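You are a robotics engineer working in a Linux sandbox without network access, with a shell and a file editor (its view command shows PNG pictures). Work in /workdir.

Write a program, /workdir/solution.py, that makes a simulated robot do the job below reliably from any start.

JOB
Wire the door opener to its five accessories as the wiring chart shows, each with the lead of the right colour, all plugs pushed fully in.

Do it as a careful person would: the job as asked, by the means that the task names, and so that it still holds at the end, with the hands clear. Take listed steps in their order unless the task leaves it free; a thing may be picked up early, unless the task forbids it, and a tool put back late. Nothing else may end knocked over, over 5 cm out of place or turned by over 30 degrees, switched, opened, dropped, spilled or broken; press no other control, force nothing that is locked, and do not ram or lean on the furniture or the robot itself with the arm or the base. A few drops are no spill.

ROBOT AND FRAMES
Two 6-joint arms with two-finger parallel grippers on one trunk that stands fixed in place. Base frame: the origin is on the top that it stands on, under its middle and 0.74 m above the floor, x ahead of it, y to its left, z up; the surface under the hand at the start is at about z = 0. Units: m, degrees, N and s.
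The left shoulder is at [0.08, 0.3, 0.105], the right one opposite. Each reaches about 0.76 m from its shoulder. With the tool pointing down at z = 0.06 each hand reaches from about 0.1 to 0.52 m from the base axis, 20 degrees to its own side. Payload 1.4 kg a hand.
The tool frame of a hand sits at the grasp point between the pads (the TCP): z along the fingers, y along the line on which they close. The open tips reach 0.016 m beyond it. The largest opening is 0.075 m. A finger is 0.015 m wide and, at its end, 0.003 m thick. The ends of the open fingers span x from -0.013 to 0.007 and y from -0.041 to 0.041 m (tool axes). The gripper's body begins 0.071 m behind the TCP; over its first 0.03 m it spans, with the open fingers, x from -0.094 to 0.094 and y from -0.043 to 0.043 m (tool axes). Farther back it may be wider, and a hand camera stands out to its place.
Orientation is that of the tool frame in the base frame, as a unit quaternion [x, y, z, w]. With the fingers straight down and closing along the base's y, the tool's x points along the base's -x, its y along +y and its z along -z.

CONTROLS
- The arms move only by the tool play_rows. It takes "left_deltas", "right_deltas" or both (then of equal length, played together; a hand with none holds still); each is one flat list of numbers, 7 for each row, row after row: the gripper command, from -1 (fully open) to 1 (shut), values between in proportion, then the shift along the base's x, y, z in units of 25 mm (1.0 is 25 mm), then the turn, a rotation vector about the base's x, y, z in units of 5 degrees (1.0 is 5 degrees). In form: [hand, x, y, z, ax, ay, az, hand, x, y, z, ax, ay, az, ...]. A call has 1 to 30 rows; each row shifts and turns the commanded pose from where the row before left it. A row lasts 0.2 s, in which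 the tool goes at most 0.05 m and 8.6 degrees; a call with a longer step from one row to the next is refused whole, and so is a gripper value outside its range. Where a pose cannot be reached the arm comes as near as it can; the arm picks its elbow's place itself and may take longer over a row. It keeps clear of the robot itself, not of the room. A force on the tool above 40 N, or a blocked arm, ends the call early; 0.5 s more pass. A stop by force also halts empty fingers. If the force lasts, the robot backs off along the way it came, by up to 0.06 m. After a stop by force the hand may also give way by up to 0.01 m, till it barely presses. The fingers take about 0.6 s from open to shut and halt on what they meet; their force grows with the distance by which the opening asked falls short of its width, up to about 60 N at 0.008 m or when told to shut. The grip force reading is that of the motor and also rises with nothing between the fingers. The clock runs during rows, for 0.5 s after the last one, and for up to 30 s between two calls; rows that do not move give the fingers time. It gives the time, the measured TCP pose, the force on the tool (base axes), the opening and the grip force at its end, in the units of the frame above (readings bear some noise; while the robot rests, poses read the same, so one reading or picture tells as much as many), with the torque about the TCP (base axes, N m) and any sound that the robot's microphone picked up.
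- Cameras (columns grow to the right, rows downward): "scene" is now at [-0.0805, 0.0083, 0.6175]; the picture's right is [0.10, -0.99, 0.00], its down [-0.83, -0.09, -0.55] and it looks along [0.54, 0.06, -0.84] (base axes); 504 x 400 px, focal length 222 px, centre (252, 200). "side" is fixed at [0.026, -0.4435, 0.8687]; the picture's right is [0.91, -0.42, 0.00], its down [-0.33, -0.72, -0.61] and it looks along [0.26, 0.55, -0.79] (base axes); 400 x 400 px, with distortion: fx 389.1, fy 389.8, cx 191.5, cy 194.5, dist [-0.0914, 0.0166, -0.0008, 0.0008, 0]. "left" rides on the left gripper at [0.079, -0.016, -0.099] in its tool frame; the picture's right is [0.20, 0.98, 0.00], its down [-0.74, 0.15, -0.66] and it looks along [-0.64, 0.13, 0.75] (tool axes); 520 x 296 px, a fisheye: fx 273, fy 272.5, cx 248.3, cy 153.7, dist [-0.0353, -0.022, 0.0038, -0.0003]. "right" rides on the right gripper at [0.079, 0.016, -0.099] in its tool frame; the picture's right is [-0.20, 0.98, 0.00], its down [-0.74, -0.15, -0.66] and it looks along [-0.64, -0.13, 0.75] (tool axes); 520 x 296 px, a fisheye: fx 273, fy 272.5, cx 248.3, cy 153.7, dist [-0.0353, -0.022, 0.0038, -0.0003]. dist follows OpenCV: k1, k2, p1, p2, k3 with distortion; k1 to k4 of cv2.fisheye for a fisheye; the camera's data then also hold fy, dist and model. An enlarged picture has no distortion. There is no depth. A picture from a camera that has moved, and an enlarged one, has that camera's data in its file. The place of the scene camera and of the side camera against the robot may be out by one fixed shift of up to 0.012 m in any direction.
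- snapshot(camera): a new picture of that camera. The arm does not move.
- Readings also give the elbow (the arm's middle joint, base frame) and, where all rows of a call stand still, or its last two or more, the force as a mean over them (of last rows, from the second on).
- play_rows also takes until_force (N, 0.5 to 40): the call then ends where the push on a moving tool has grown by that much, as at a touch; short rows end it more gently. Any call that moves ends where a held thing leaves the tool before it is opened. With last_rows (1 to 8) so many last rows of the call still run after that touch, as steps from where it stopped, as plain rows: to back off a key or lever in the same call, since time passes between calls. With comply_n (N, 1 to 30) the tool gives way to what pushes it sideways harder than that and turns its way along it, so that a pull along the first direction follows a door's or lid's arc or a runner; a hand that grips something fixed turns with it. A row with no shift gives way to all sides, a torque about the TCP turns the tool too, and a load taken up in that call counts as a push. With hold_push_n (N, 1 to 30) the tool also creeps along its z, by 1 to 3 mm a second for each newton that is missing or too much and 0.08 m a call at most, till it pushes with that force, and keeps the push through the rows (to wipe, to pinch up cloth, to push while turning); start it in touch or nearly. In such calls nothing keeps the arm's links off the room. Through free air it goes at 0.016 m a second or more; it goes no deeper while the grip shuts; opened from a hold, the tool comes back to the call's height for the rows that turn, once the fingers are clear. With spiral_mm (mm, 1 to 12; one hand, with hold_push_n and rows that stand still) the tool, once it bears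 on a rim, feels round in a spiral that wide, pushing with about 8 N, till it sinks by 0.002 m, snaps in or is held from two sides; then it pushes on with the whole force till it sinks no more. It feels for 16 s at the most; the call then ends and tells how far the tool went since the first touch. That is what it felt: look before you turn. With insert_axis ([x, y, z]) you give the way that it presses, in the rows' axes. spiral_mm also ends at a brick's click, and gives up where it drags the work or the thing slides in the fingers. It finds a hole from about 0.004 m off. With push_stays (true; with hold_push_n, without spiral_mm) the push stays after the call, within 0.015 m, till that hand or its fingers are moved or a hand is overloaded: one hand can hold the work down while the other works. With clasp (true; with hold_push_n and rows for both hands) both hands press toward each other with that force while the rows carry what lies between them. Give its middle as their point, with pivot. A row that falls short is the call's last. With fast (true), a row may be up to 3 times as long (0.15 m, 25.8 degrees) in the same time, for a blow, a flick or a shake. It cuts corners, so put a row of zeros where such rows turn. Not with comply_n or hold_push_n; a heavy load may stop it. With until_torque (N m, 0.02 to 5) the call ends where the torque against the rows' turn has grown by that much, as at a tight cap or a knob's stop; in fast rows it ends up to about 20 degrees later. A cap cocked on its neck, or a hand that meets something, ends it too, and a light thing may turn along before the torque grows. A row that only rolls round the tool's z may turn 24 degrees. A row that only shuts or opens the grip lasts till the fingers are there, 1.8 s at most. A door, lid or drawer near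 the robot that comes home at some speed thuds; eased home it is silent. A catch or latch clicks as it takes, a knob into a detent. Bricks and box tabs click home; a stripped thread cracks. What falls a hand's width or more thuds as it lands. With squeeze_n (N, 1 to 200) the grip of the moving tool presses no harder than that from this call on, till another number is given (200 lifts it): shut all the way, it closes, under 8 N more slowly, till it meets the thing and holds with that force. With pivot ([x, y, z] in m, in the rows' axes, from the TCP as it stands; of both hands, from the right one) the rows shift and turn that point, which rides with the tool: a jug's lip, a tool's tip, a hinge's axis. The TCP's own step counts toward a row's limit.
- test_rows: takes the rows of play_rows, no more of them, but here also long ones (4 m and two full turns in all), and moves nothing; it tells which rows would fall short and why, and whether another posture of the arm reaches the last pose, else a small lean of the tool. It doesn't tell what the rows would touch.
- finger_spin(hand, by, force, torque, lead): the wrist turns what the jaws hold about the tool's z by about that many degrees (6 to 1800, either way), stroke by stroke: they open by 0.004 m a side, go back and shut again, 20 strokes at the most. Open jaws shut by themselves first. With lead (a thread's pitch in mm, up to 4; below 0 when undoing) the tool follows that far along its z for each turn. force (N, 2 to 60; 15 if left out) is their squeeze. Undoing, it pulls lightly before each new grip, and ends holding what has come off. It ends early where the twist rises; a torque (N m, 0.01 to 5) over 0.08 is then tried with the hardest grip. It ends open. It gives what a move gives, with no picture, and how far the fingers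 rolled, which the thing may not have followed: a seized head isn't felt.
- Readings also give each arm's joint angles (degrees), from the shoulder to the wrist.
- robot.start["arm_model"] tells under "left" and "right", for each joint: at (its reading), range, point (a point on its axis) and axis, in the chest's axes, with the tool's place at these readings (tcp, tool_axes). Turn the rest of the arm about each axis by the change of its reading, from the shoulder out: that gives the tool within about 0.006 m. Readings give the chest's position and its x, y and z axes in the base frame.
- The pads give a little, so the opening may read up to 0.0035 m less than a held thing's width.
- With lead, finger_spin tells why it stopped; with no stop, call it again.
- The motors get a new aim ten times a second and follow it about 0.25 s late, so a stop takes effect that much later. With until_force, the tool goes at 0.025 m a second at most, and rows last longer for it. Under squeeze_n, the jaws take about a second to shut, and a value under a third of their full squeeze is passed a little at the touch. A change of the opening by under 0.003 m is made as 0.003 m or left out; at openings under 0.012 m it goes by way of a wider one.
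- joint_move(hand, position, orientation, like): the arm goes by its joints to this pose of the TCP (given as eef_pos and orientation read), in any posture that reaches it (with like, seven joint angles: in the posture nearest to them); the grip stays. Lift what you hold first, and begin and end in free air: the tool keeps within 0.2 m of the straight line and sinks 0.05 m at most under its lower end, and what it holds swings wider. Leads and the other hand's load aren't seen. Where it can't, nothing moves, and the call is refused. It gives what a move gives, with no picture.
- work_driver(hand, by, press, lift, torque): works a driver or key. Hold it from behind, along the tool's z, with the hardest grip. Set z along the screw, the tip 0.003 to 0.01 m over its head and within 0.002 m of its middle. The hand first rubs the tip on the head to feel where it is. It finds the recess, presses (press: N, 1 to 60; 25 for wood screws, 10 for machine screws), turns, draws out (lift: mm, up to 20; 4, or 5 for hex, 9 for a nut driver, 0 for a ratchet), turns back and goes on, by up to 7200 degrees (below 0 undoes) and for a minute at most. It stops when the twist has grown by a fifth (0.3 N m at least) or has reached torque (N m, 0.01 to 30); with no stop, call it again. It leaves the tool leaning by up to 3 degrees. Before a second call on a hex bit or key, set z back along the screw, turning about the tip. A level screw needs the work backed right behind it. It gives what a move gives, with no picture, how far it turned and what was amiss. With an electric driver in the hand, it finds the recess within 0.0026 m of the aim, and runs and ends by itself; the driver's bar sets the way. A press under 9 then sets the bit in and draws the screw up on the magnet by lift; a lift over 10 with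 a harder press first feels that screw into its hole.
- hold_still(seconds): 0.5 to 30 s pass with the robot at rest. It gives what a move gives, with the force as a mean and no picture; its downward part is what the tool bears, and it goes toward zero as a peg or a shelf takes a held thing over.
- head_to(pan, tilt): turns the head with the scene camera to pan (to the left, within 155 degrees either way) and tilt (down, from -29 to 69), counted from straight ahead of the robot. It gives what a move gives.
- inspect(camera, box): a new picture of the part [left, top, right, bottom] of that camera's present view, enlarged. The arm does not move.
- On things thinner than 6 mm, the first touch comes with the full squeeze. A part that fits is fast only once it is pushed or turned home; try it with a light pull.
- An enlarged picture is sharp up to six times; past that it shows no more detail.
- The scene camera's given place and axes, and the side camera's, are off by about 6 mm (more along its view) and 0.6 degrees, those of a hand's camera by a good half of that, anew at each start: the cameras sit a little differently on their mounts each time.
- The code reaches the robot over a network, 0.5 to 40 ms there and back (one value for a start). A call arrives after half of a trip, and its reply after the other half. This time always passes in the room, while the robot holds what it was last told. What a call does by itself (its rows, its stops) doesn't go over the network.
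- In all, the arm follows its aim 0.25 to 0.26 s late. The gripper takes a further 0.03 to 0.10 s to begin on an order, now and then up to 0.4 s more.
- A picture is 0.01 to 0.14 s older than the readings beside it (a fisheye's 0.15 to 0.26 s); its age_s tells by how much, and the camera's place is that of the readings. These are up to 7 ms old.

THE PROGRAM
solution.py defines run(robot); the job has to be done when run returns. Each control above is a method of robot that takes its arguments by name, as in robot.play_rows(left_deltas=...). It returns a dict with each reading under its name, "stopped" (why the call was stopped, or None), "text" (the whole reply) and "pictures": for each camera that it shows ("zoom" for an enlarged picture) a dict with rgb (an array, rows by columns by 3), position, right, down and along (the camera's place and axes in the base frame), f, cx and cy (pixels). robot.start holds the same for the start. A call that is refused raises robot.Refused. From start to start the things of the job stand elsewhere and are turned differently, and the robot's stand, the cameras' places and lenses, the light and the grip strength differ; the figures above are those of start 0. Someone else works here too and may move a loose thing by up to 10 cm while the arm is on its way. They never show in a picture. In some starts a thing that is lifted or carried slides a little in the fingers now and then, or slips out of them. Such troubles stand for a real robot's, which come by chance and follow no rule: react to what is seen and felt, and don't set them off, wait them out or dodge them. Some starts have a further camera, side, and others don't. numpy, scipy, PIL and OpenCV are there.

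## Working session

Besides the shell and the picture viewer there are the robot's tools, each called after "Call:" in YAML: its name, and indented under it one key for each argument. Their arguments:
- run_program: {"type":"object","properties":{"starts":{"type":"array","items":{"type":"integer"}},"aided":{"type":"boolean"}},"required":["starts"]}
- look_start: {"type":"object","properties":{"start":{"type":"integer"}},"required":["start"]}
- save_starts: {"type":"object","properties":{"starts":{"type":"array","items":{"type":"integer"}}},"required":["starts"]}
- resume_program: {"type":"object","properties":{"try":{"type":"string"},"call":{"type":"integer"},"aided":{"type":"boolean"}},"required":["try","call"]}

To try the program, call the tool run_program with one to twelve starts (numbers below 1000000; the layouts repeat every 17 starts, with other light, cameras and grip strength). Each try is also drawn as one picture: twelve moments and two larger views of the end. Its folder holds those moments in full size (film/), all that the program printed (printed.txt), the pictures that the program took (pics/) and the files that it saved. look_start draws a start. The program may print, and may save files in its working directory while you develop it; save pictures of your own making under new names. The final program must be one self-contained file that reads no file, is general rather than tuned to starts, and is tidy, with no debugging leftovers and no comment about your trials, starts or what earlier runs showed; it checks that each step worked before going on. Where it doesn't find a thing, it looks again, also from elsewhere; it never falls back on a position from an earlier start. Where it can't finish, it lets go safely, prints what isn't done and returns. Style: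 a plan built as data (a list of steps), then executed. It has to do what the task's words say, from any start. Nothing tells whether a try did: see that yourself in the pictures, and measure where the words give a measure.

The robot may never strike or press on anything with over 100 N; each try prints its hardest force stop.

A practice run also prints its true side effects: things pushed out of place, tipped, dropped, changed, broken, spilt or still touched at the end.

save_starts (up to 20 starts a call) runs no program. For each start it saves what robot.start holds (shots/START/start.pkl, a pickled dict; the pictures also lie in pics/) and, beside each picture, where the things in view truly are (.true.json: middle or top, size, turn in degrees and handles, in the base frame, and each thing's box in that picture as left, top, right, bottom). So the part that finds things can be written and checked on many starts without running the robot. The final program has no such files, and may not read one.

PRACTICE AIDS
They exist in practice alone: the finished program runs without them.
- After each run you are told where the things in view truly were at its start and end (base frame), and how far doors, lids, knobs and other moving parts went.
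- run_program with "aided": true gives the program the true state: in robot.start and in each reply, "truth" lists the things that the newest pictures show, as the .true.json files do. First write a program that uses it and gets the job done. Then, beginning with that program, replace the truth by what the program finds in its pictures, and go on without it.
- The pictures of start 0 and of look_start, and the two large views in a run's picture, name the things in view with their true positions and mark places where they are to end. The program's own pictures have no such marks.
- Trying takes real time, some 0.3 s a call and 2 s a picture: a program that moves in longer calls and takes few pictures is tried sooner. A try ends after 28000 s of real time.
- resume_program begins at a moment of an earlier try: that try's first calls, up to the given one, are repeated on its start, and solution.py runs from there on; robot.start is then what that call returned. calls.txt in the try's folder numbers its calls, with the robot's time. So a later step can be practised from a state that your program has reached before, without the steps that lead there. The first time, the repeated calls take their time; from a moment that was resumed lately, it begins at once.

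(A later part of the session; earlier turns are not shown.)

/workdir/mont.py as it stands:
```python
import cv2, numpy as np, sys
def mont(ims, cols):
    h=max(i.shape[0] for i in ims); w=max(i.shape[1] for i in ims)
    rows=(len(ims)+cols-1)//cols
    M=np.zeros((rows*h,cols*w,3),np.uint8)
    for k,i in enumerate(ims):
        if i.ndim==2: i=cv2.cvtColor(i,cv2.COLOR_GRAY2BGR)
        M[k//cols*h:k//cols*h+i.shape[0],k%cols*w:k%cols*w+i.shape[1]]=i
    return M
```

Call:
run_program:
  starts: [0]
  aided: true

```text
start 0: the program ran to its end; ended at 5 s after 12 calls; force stops 0; side effects: none; picture: runs/002_start0/film.png
truly, at the start (base frame, m): yellow lead middle [0.161, 0.079, 0.003]; yellow plug middle [0.261, 0.04, 0.008], turned -83.0 degrees; yellow plug middle [0.25, 0.139, 0.008], turned -83.0 degrees; white lead middle [0.222, 0.265, 0.003]; white plug middle [0.319, 0.217, 0.008], turned -89.0 degrees; white plug middle [0.316, 0.317, 0.008], turned -89.0 degrees; red lead middle [0.215, -0.102, 0.003]; red plug middle [0.321, -0.087, 0.008], turned -110.0 degrees; red plug middle [0.287, -0.181, 0.008], turned -110.0 degrees; purple lead middle [0.254, 0.071, 0.003]; purple plug middle [0.336, 0.142, 0.008], turned -77.0 degrees; purple plug middle [0.358, 0.044, 0.008], turned -77.0 degrees; orange lead middle [0.275, -0.207, 0.003]; orange plug middle [0.373, -0.163, 0.008], turned -94.0 degrees; orange plug middle [0.366, -0.263, 0.008], turned -94.0 degrees; wiring chart middle [0.66, 0.119, 0.168], turned -85.0 degrees
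truly, at the end (base frame, m): yellow lead middle [0.161, 0.079, 0.003]; yellow plug middle [0.261, 0.04, 0.008], turned -83.0 degrees; yellow plug middle [0.25, 0.139, 0.008], turned -83.0 degrees; white lead middle [0.222, 0.265, 0.003]; white plug middle [0.319, 0.217, 0.008], turned -89.0 degrees; white plug middle [0.316, 0.317, 0.008], turned -89.0 degrees; red lead middle [0.215, -0.102, 0.003]; red plug middle [0.321, -0.087, 0.008], turned -110.0 degrees; red plug middle [0.287, -0.181, 0.008], turned -110.0 degrees; purple lead middle [0.254, 0.071, 0.003]; purple plug middle [0.336, 0.142, 0.008], turned -77.0 degrees; purple plug middle [0.358, 0.044, 0.008], turned -77.0 degrees; orange lead middle [0.275, -0.207, 0.003]; orange plug middle [0.373, -0.163, 0.008], turned -94.0 degrees; orange plug middle [0.366, -0.263, 0.008], turned -94.0 degrees; wiring chart middle [0.66, 0.119, 0.168], turned -85.0 degrees
, 'down': array([-0.8322, -0.0863, -0.5478]), 'along': array([ 0.5448,  0.0565, -0.8366]), 'f': 1245.6, 'cx': 207.2, 'cy': 424.0, 'age_s': 0.056, 'rgb': (400, 504, 3)}
time: 2.6
left_eef_pos: [0.3206, 0.0735, 0.1214]
left_orientation: [0.009, 1.0, -0.012, 0.005]
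left_ft_force: [-6.1, 4.9, -3.3]
left_torque: [-0.02, -0.03, -0.06]
left_finger_gap: 0.075
left_gripper_force: 0.1
left_joint angles: [36.4, 22.8, 0.0, 77.8, 78.0, 89.2, 35.3]
left_elbow: [0.1588, 0.2269, 0.3481]
right_eef_pos: [0.3989, -0.2948, 0.1246]
right_orientation: [0.003, 1.0, 0.005, -0.004]
right_ft_force: [0.1, 0.4, -0.7]
right_torque: [-0.04, -0.01, 0.05]
right_finger_gap: 0.075
right_gripper_force: 0.1
right_joint angles: [0.5, 25.4, 0.0, 73.5, 81.5, 89.4, 0.8]
right_elbow: [0.1929, -0.2992, 0.3432]
left joints allow a turn about the tool's z of: [160.0, -80.0]
chest position: [0.0001, 0.0001, 0.1052]
chest axes: [[1.0, 0.0, 0.0], [0.0, 1.0, 0.0], [0.0, 0.0, 1.0]]
head pan, tilt: [5.9, 56.8] ['stopped', 'text', 'time', 'left_eef_pos', 'left_orientation', 'left_ft_force', 'left_torque', 'left_finger_gap', 'left_gripper_force', 'left_joint angles', 'left_elbow', 'right_eef_pos', 'right_orientation', 'right_ft_force', 'right_torque', 'right_finger_gap', 'right_gripper_force', 'right_joint angles', 'right_elbow', "left joints allow a turn about the tool's z of", 'chest position', 'chest axes', 'head pan, tilt', 'truth', 'pictures'] [] 1.5571048259735107
taken
{'position': array([0.2397, 0.06  , 0.2199]), 'right': array([-0.1839,  0.9826, -0.0259]), 'down': array([0.7339, 0.1549, 0.6614]), 'along': array([ 0.6538,  0.1026, -0.7496]), 'f': 639.4, 'cx': 225.8, 'cy': 324.6, 'age_s': 0.235, 'rgb': (520, 520, 3)}
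time: 5.2
left_eef_pos: [0.3238, 0.0691, 0.0802]
left_orientation: [0.0, 1.0, -0.012, 0.008]
left_ft_force: [1.6, 0.9, 2.8]
left_torque: [0.0, 0.07, -0.04]
left_finger_gap: 0.0146
left_gripper_force: 0.0
left_joint angles: [36.6, 23.9, 0.0, 85.6, 68.9, 89.4, 36.7]
left_elbow: [0.162, 0.2239, 0.346]
right_eef_pos: [0.3989, -0.2948, 0.1247]
right_orientation: [0.003, 1.0, 0.005, -0.004]
right_ft_force: [1.4, -0.5, 0.1]
right_torque: [-0.01, 0.0, 0.02]
right_finger_gap: 0.075
right_gripper_force: 0.0
right_joint angles: [0.5, 25.4, 0.0, 73.5, 81.5, 89.4, 0.8]
right_elbow: [0.1929, -0.2992, 0.3432]
left joints allow a turn about the tool's z of: [160.0, -80.0]
chest position: [0.0001, 0.0001, 0.1052]
chest axes: [[1.0, 0.0, 0.0], [0.0, 1.0, 0.0], [0.0, 0.0, 1.0]]
head pan, tilt: [5.9, 56.8]
```

```bash
cd /workdir; ls -R runs/002_start0; cat runs/002_start0/calls.txt; python3 -c "
from mont import *
import glob
fs=sorted(glob.glob('runs/002_start0/pics/*zoom*.png'))
cv2.imwrite('v/a.png',mont([cv2.imread(f) for f in fs],3))
print(fs)
"
```

```text
runs/002_start0:
calls.txt
film
film.png
log.pkl
pics
printed.txt
solution.py

runs/002_start0/film:
00_0s.png
01_0s.png
02_0s.png
03_5s.png
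04_5s.png
05_5s.png
06_5s.png
07_5s.png
08_5s.png
09_5s.png
10_5s.png
11_5s.png

runs/002_start0/pics:
000_left.json
000_left.png
000_right.json
000_right.png
000_scene.json
000_scene.png
000_side.json
000_side.png
001_zoom.json
001_zoom.png
002_zoom.json
002_zoom.png
003_zoom.json
003_zoom.png
004_zoom.json
004_zoom.png
005_zoom.json
005_zoom.png
007_left.json
007_left.png
008_zoom.json
008_zoom.png
011_left.json
011_left.png
012_zoom.json
012_zoom.png
013_zoom.json
013_zoom.png
1 0.0 s inspect
2 0.0 s inspect
3 0.1 s inspect
4 0.1 s inspect
5 0.1 s inspect
6 2.6 s play_rows
7 2.6 s snapshot
8 2.6 s inspect
9 5.2 s play_rows
10 5.2 s snapshot
11 5.2 s inspect
12 5.2 s inspect
['runs/002_start0/pics/001_zoom.png', 'runs/002_start0/pics/002_zoom.png', 'runs/002_start0/pics/003_zoom.png', 'runs/002_start0/pics/004_zoom.png', 'runs/002_start0/pics/005_zoom.png', 'runs/002_start0/pics/008_zoom.png', 'runs/002_start0/pics/012_zoom.png', 'runs/002_start0/pics/013_zoom.png']
```

View /workdir/v/a.png

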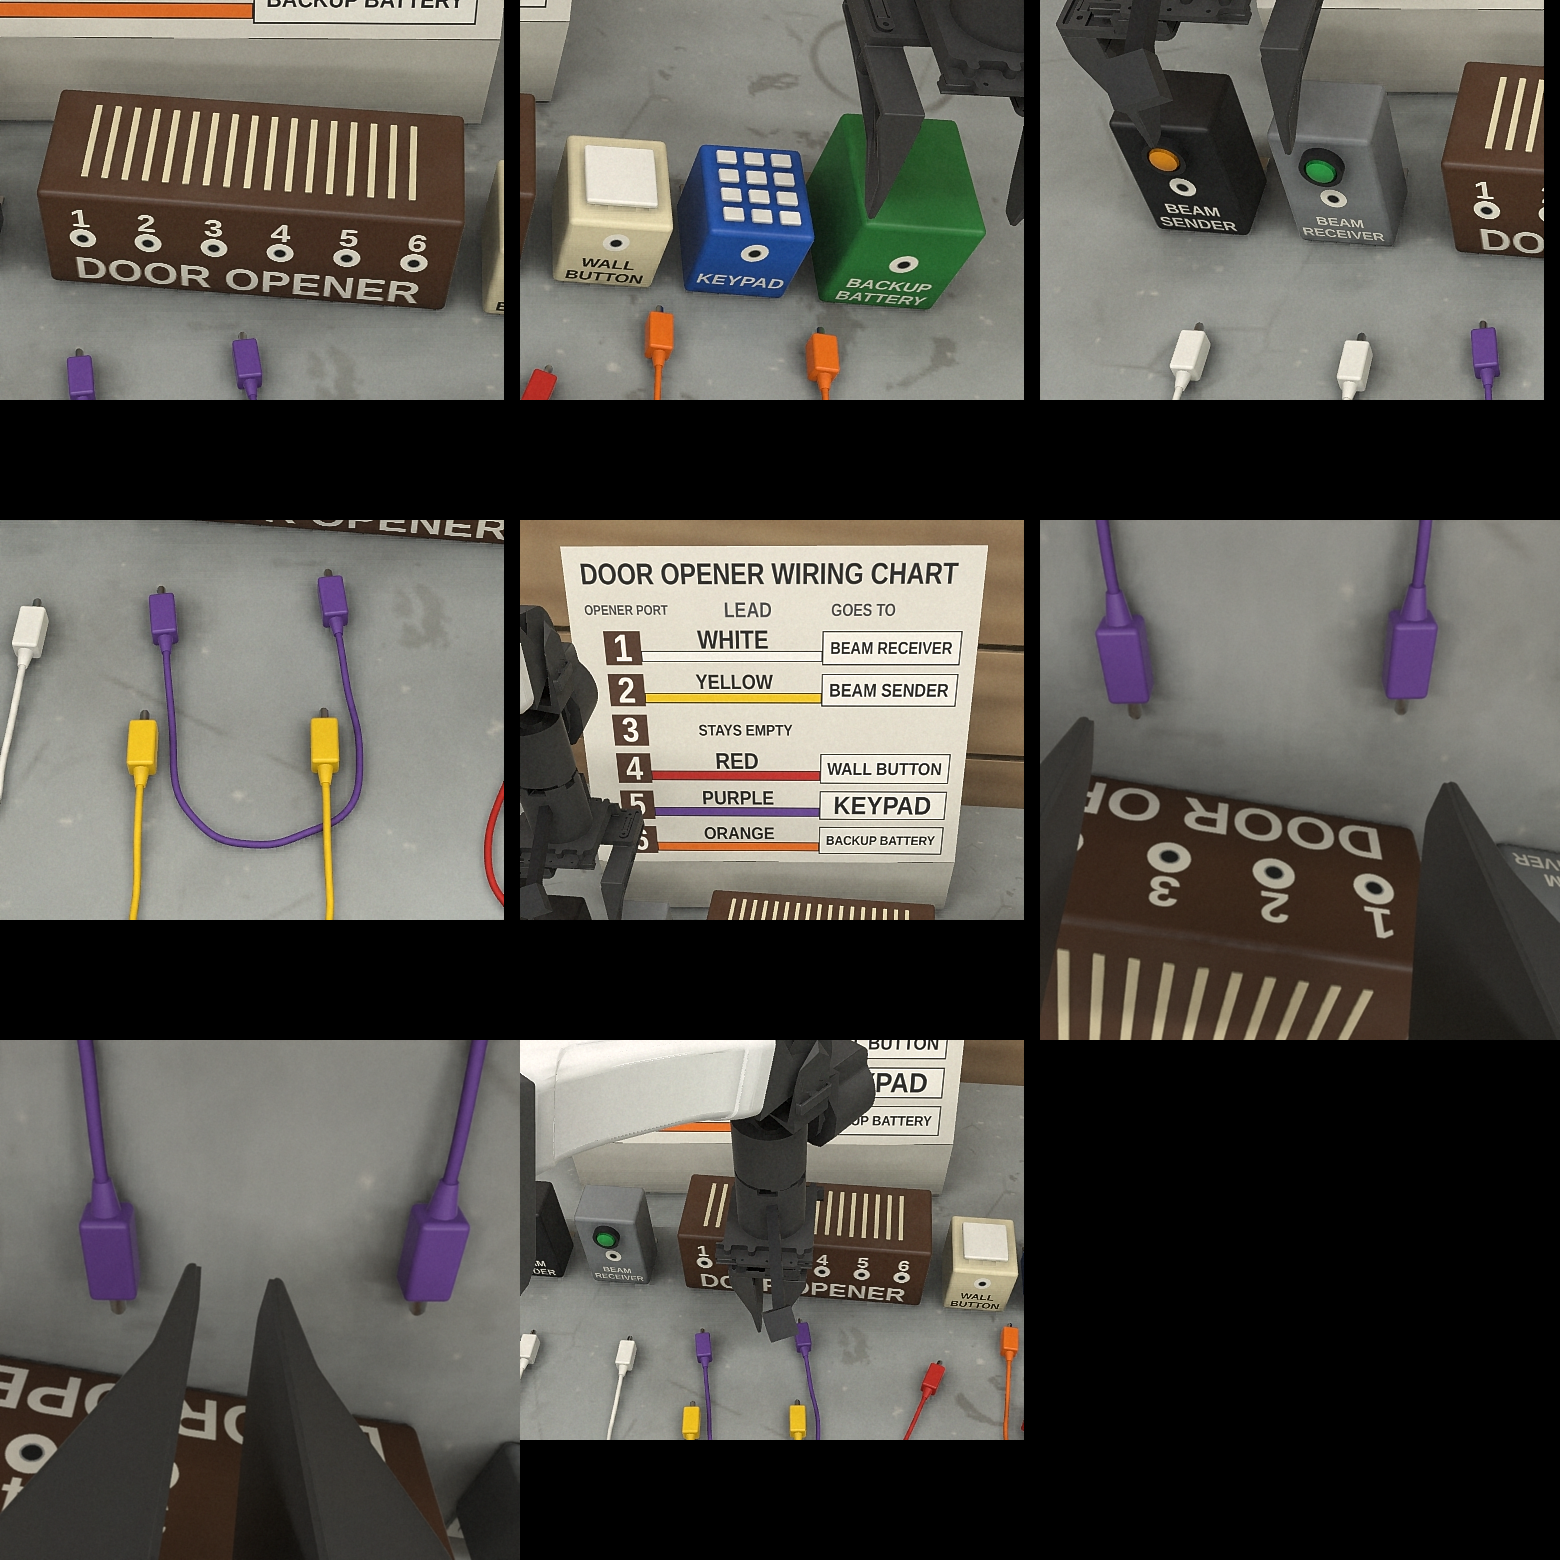

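View /workdir/runs/002_start0/film.png

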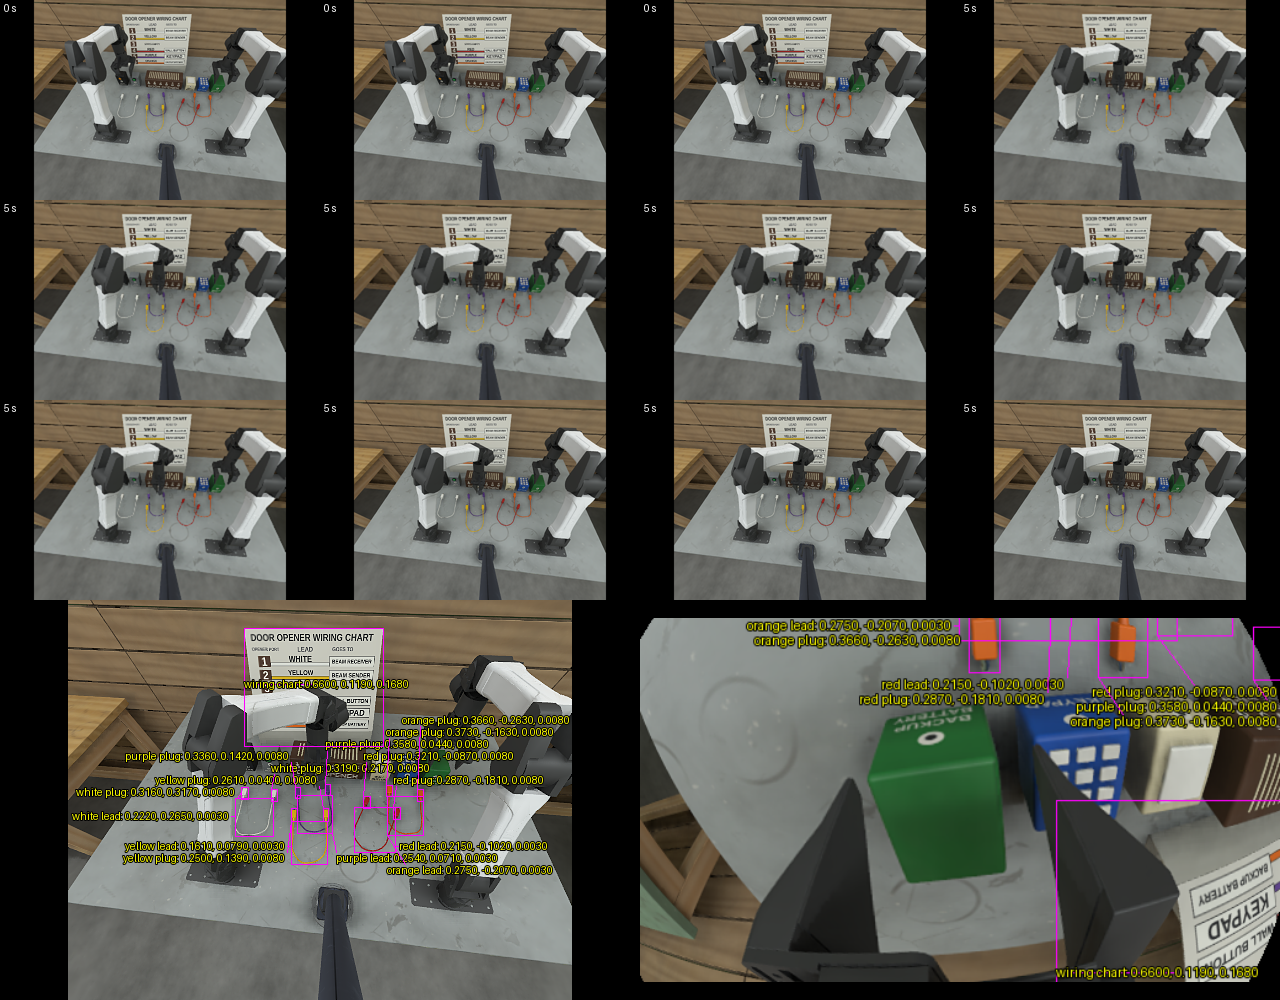

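```bash
cd /workdir; cat > kin.py <<'E'
import numpy as np
from scipy.spatial.transform import Rotation as Rot
IDX=[0,1,3,4,5,6]
class Kin:
    def __init__(s, start, side):
        m=start['arm_model'][side]
        C=np.array(start['chest position']); 
        s.q0=np.radians(np.array(m['at'])[IDX]); s.lim=np.radians(np.array(m['range'])[IDX])
        s.pt=np.array(m['point'])[IDX]+C; a=np.array(m['axis'])[IDX]; s.ax=a/np.linalg.norm(a,axis=1)[:,None]
        s.p0=np.array(m['tcp'])+C; s.R0=Rot.from_matrix(np.array(m['tool_axes']).T).as_matrix()
    def fk(s,q,jac=False):
        R=np.eye(3); t=np.zeros(3); A=[];P=[]
        for i in range(6):
            A.append(R@s.ax[i]); P.append(R@s.pt[i]+t)
            Ri=Rot.from_rotvec(s.ax[i]*(q[i]-s.q0[i])).as_matrix()
            t=t+R@(s.pt[i]-Ri@s.pt[i]); R=R@Ri
        p=R@s.p0+t; Rt=R@s.R0
        if not jac: return p,Rt
        A=np.array(A);P=np.array(P)
        return p,Rt,np.vstack([np.cross(A,p-P).T,A.T])
    def ik(s,p,R,q):
        q=np.array(q,float)
        for _ in range(50):
            pp,RR,J=s.fk(q,True)
            e=np.r_[p-pp,Rot.from_matrix(R@RR.T).as_rotvec()]
            if np.abs(e).max()<1e-7: break
            d=np.linalg.solve(J.T@J+1e-6*np.eye(6),J.T@e)
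            q+=d*min(1,0.3/np.abs(d).max())
        return q
E
cat kin.py > solution.py; cat >> solution.py <<'E'
import pickle,time
def run(robot):
    log=[]
    st=robot.start
    def do(side,d,rv=(0,0,0),n=1,g=-1,still=0,**k):
        row=[g]+list(np.array(d)/0.025/n)+list(np.array(rv)/5/n)
        r=robot.play_rows(**{side+'_deltas':[float(x) for x in row*n+[g,0,0,0,0,0,0]*still]},**k)
        r.pop('pictures',None); log.append((side,np.array(d),np.array(rv),n,still,r)); return r
    rng=np.random.default_rng(0)
    for side,sg in (('left',1),('right',-1)):
        do(side,[-0.06,-0.15*sg,0.0],n=10,still=3)
        for ax in range(3):
            for s in [1]*6+[-1]*12+[1]*6:
                d=np.zeros(3); d[ax]=0.003*s
                do(side,d,still=2)
        for ax in range(3):
            for s in [1]*4+[-1]*8+[1]*4:
                d=np.zeros(3); d[ax]=1.0*s
                do(side,[0,0,0],d,still=2)
        do(side,[0.06,0.15*sg,0.0],n=10,still=3)
    st=dict(st); st.pop('pictures')
    pickle.dump((st,log),open('log.pkl','wb'))
    print(st['truth'])
E
```

```text
(no output)
```

Call:
run_program:
  starts: [0,1]
  aided: true

```text
start 0: the program ran to its end; ended at 281 s after 244 calls; force stops 0; side effects: none; picture: runs/003_start0/film.png
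truly, at the start (base frame, m): yellow lead middle [0.161, 0.079, 0.003]; yellow plug middle [0.261, 0.04, 0.008], turned -83.0 degrees; yellow plug middle [0.25, 0.139, 0.008], turned -83.0 degrees; white lead middle [0.222, 0.265, 0.003]; white plug middle [0.319, 0.217, 0.008], turned -89.0 degrees; white plug middle [0.316, 0.317, 0.008], turned -89.0 degrees; red lead middle [0.215, -0.102, 0.003]; red plug middle [0.321, -0.087, 0.008], turned -110.0 degrees; red plug middle [0.287, -0.181, 0.008], turned -110.0 degrees; purple lead middle [0.254, 0.071, 0.003]; purple plug middle [0.336, 0.142, 0.008], turned -77.0 degrees; purple plug middle [0.358, 0.044, 0.008], turned -77.0 degrees; orange lead middle [0.275, -0.207, 0.003]; orange plug middle [0.373, -0.163, 0.008], turned -94.0 degrees; orange plug middle [0.366, -0.263, 0.008], turned -94.0 degrees; wiring chart middle [0.66, 0.119, 0.168], turned -85.0 degrees
truly, at the end (base frame, m): yellow lead middle [0.161, 0.079, 0.003]; yellow plug middle [0.261, 0.04, 0.008], turned -83.0 degrees; yellow plug middle [0.25, 0.139, 0.008], turned -83.0 degrees; white lead middle [0.222, 0.265, 0.003]; white plug middle [0.319, 0.217, 0.008], turned -89.0 degrees; white plug middle [0.316, 0.317, 0.008], turned -89.0 degrees; red lead middle [0.215, -0.102, 0.003]; red plug middle [0.321, -0.087, 0.008], turned -110.0 degrees; red plug middle [0.287, -0.181, 0.008], turned -110.0 degrees; purple lead middle [0.254, 0.071, 0.003]; purple plug middle [0.336, 0.142, 0.008], turned -77.0 degrees; purple plug middle [0.358, 0.044, 0.008], turned -77.0 degrees; orange lead middle [0.275, -0.207, 0.003]; orange plug middle [0.373, -0.163, 0.008], turned -94.0 degrees; orange plug middle [0.366, -0.263, 0.008],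 turned -94.0 degrees; wiring chart middle [0.66, 0.119, 0.168], turned -85.0 degrees
[{'name': 'yellow lead', 'centre': [0.161, 0.079, 0.003], 'corners': [[0.128, 0.036, 0.002], [0.239, 0.037, 0.008], [0.228, 0.137, 0.008], [0.113, 0.105, 0.002]], 'top_z': 0.008}, {'name': 'yellow plug', 'centre': [0.261, 0.04, 0.008], 'size': [0.015, 0.015, 0.048], 'yaw': -83.0, 'tilt': 90, 'foot_top_z': [0.0, 0.015]}, {'name': 'yellow plug', 'centre': [0.25, 0.139, 0.008], 'size': [0.015, 0.015, 0.048], 'yaw': -83.0, 'tilt': 90, 'foot_top_z': [0.0, 0.015]}, {'name': 'white lead', 'centre': [0.222, 0.265, 0.003], 'corners': [[0.188, 0.222, 0.002], [0.297, 0.217, 0.008], [0.295, 0.317, 0.008], [0.178, 0.301, 0.002]], 'top_z': 0.008}, {'name': 'white plug', 'centre': [0.319, 0.217, 0.008], 'size': [0.015, 0.015, 0.048], 'yaw': -89.0, 'tilt': 90, 'foot_top_z': [0.0, 0.015]}, {'name': 'white plug', 'centre': [0.316, 0.317, 0.008], 'size': [0.015, 0.015, 0.048], 'yaw': -89.0, 'tilt': 90, 'foot_top_z': [0.0, 0.015]}, {'name': 'red lead', 'centre': [0.215, -0.102, 0.003], 'corners': [[0.267, -0.173, 0.008], [0.301, -0.079, 0.008], [0.193, -0.054, 0.002], [0.162, -0.116, 0.002]], 'top_z': 0.008}, {'name': 'red plug', 'centre': [0.321, -0.087, 0.008], 'size': [0.015, 0.015, 0.048], 'yaw': -110.0, 'tilt': 90, 'foot_top_z': [0.0, 0.015]}, {'name': 'red plug', 'centre': [0.287, -0.181, 0.008], 'size': [0.015, 0.015, 0.048], 'yaw': -110.0, 'tilt': 90, 'foot_top_z': [0.0, 0.015]}, {'name': 'purple lead', 'centre': [0.254, 0.071, 0.003], 'corners': [[0.225, 0.025, 0.002], [0.337, 0.039, 0.008], [0.314, 0.137, 0.008], [0.205, 0.097, 0.002]], 'top_z': 0.008}, {'name': 'purple plug', 'centre': [0.336, 0.142, 0.008], 'size': [0.015, 0.015, 0.048], 'yaw': -77.0, 'tilt': 90, 'foot_top_z': [0.0, 0.015]}, {'name':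 'purple plug', 'centre': [0.358, 0.044, 0.008], 'size': [0.015, 0.015, 0.048], 'yaw': -77.0, 'tilt': 90, 'foot_top_z': [0.0, 0.015]}, {'name': 'orange lead', 'centre': [0.275, -0.207, 0.003], 'corners': [[0.344, -0.262, 0.008], [0.352, -0.162, 0.008], [0.236, -0.168, 0.002], [0.233, -0.243, 0.002]], 'top_z': 0.008}, {'name': 'orange plug', 'centre': [0.373, -0.163, 0.008], 'size': [0.015, 0.015, 0.048], 'yaw': -94.0, 'tilt': 90, 'foot_top_z': [0.0, 0.015]}, {'name': 'orange plug', 'centre': [0.366, -0.263, 0.008], 'size': [0.015, 0.015, 0.048], 'yaw': -94.0, 'tilt': 90, 'foot_top_z': [0.0, 0.015]}, {'name': 'wiring chart', 'centre': [0.66, 0.119, 0.168], 'size': [0.42, 0.193, 0.335], 'yaw': -85.0, 'tilt': 0, 'foot_top_z': [0.0, 0.335]}]

start 1: the program ran to its end; ended at 282 s after 244 calls; force stops 0; side effects: none; picture: runs/003_start1/film.png
truly, at the start (base frame, m): yellow lead middle [0.222, -0.009, 0.003]; yellow plug middle [0.328, 0.011, 0.008], turned -54.0 degrees; yellow plug middle [0.271, 0.083, 0.008], turned -57.0 degrees; white lead middle [0.237, 0.235, 0.003]; white plug middle [0.322, 0.168, 0.008], turned -100.0 degrees; white plug middle [0.34, 0.267, 0.008], turned -100.0 degrees; red lead middle [0.271, -0.175, 0.003]; red plug middle [0.361, -0.116, 0.008], turned -85.0 degrees; red plug middle [0.371, -0.216, 0.008], turned -84.0 degrees; purple lead middle [0.24, 0.005, 0.006]; purple plug middle [0.355, 0.054, 0.008], turned -87.0 degrees; purple plug middle [0.311, -0.066, 0.008], turned -100.0 degrees; orange lead middle [0.24, -0.286, 0.003]; orange plug middle [0.347, -0.294, 0.008], turned -122.0 degrees; orange plug middle [0.295, -0.379, 0.008], turned -122.0 degrees; wiring chart middle [0.676, 0.023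, 0.168], turned -89.0 degrees
truly, at the end (base frame, m): yellow lead middle [0.222, -0.009, 0.003]; yellow plug middle [0.328, 0.011, 0.008], turned -54.0 degrees; yellow plug middle [0.271, 0.083, 0.008], turned -57.0 degrees; white lead middle [0.237, 0.235, 0.003]; white plug middle [0.322, 0.168, 0.008], turned -100.0 degrees; white plug middle [0.34, 0.267, 0.008], turned -100.0 degrees; red lead middle [0.271, -0.175, 0.003]; red plug middle [0.361, -0.116, 0.008], turned -85.0 degrees; red plug middle [0.371, -0.216, 0.008], turned -84.0 degrees; purple lead middle [0.24, 0.005, 0.006]; purple plug middle [0.355, 0.054, 0.008], turned -87.0 degrees; purple plug middle [0.311, -0.066, 0.008], turned -100.0 degrees; orange lead middle [0.24, -0.286, 0.003]; orange plug middle [0.347, -0.294, 0.008], turned -122.0 degrees; orange plug middle [0.295, -0.379, 0.008], turned -122.0 degrees; wiring chart middle [0.676, 0.023, 0.168], turned -89.0 degrees
[{'name': 'yellow lead', 'centre': [0.222, -0.009, 0.003], 'corners': [[0.21, -0.061, 0.002], [0.31, -0.002, 0.008], [0.252, 0.071, 0.008], [0.167, -0.011, 0.002]], 'top_z': 0.008}, {'name': 'yellow plug', 'centre': [0.328, 0.011, 0.008], 'size': [0.015, 0.015, 0.048], 'yaw': -54.0, 'tilt': 90, 'foot_top_z': [0.0, 0.015]}, {'name': 'yellow plug', 'centre': [0.271, 0.083, 0.008], 'size': [0.015, 0.015, 0.048], 'yaw': -57.0, 'tilt': 90, 'foot_top_z': [0.0, 0.015]}, {'name': 'white lead', 'centre': [0.237, 0.235, 0.003], 'corners': [[0.3, 0.172, 0.008], [0.318, 0.271, 0.008], [0.201, 0.279, 0.002], [0.195, 0.199, 0.002]], 'top_z': 0.008}, {'name': 'white plug', 'centre': [0.322, 0.168, 0.008], 'size': [0.015, 0.015, 0.048], 'yaw': -100.0, 'tilt': 90, 'foot_top_z': [0.0, 0.015]}, {'name': 'white plug', 'centre': [0.34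, 0.267, 0.008], 'size': [0.015, 0.015, 0.048], 'yaw': -100.0, 'tilt': 90, 'foot_top_z': [0.0, 0.015]}, {'name': 'red lead', 'centre': [0.271, -0.175, 0.003], 'corners': [[0.233, -0.214, 0.002], [0.349, -0.218, 0.008], [0.339, -0.118, 0.008], [0.228, -0.145, 0.002]], 'top_z': 0.008}, {'name': 'red plug', 'centre': [0.361, -0.116, 0.008], 'size': [0.015, 0.015, 0.048], 'yaw': -85.0, 'tilt': 90, 'foot_top_z': [0.0, 0.015]}, {'name': 'red plug', 'centre': [0.371, -0.216, 0.008], 'size': [0.015, 0.015, 0.048], 'yaw': -84.0, 'tilt': 90, 'foot_top_z': [0.0, 0.015]}, {'name': 'purple lead', 'centre': [0.24, 0.005, 0.006], 'corners': [[0.29, -0.062, 0.008], [0.333, 0.053, 0.008], [0.211, 0.044, 0.008], [0.188, -0.028, 0.006]], 'top_z': 0.008}, {'name': 'purple plug', 'centre': [0.355, 0.054, 0.008], 'size': [0.015, 0.015, 0.048], 'yaw': -87.0, 'tilt': 90, 'foot_top_z': [0.0, 0.015]}, {'name': 'purple plug', 'centre': [0.311, -0.066, 0.008], 'size': [0.015, 0.015, 0.048], 'yaw': -100.0, 'tilt': 89, 'foot_top_z': [0.0, 0.016]}, {'name': 'orange lead', 'centre': [0.24, -0.286, 0.003], 'corners': [[0.276, -0.367, 0.008], [0.329, -0.282, 0.008], [0.223, -0.234, 0.002], [0.187, -0.299, 0.002]], 'top_z': 0.008}, {'name': 'orange plug', 'centre': [0.347, -0.294, 0.008], 'size': [0.015, 0.015, 0.048], 'yaw': -122.0, 'tilt': 90, 'foot_top_z': [0.0, 0.015]}, {'name': 'orange plug', 'centre': [0.295, -0.379, 0.008], 'size': [0.015, 0.015, 0.048], 'yaw': -122.0, 'tilt': 90, 'foot_top_z': [0.0, 0.015]}, {'name': 'wiring chart', 'centre': [0.676, 0.023, 0.168], 'size': [0.42, 0.193, 0.335], 'yaw': -89.0, 'tilt': 0, 'foot_top_z': [0.0, 0.335]}]
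```

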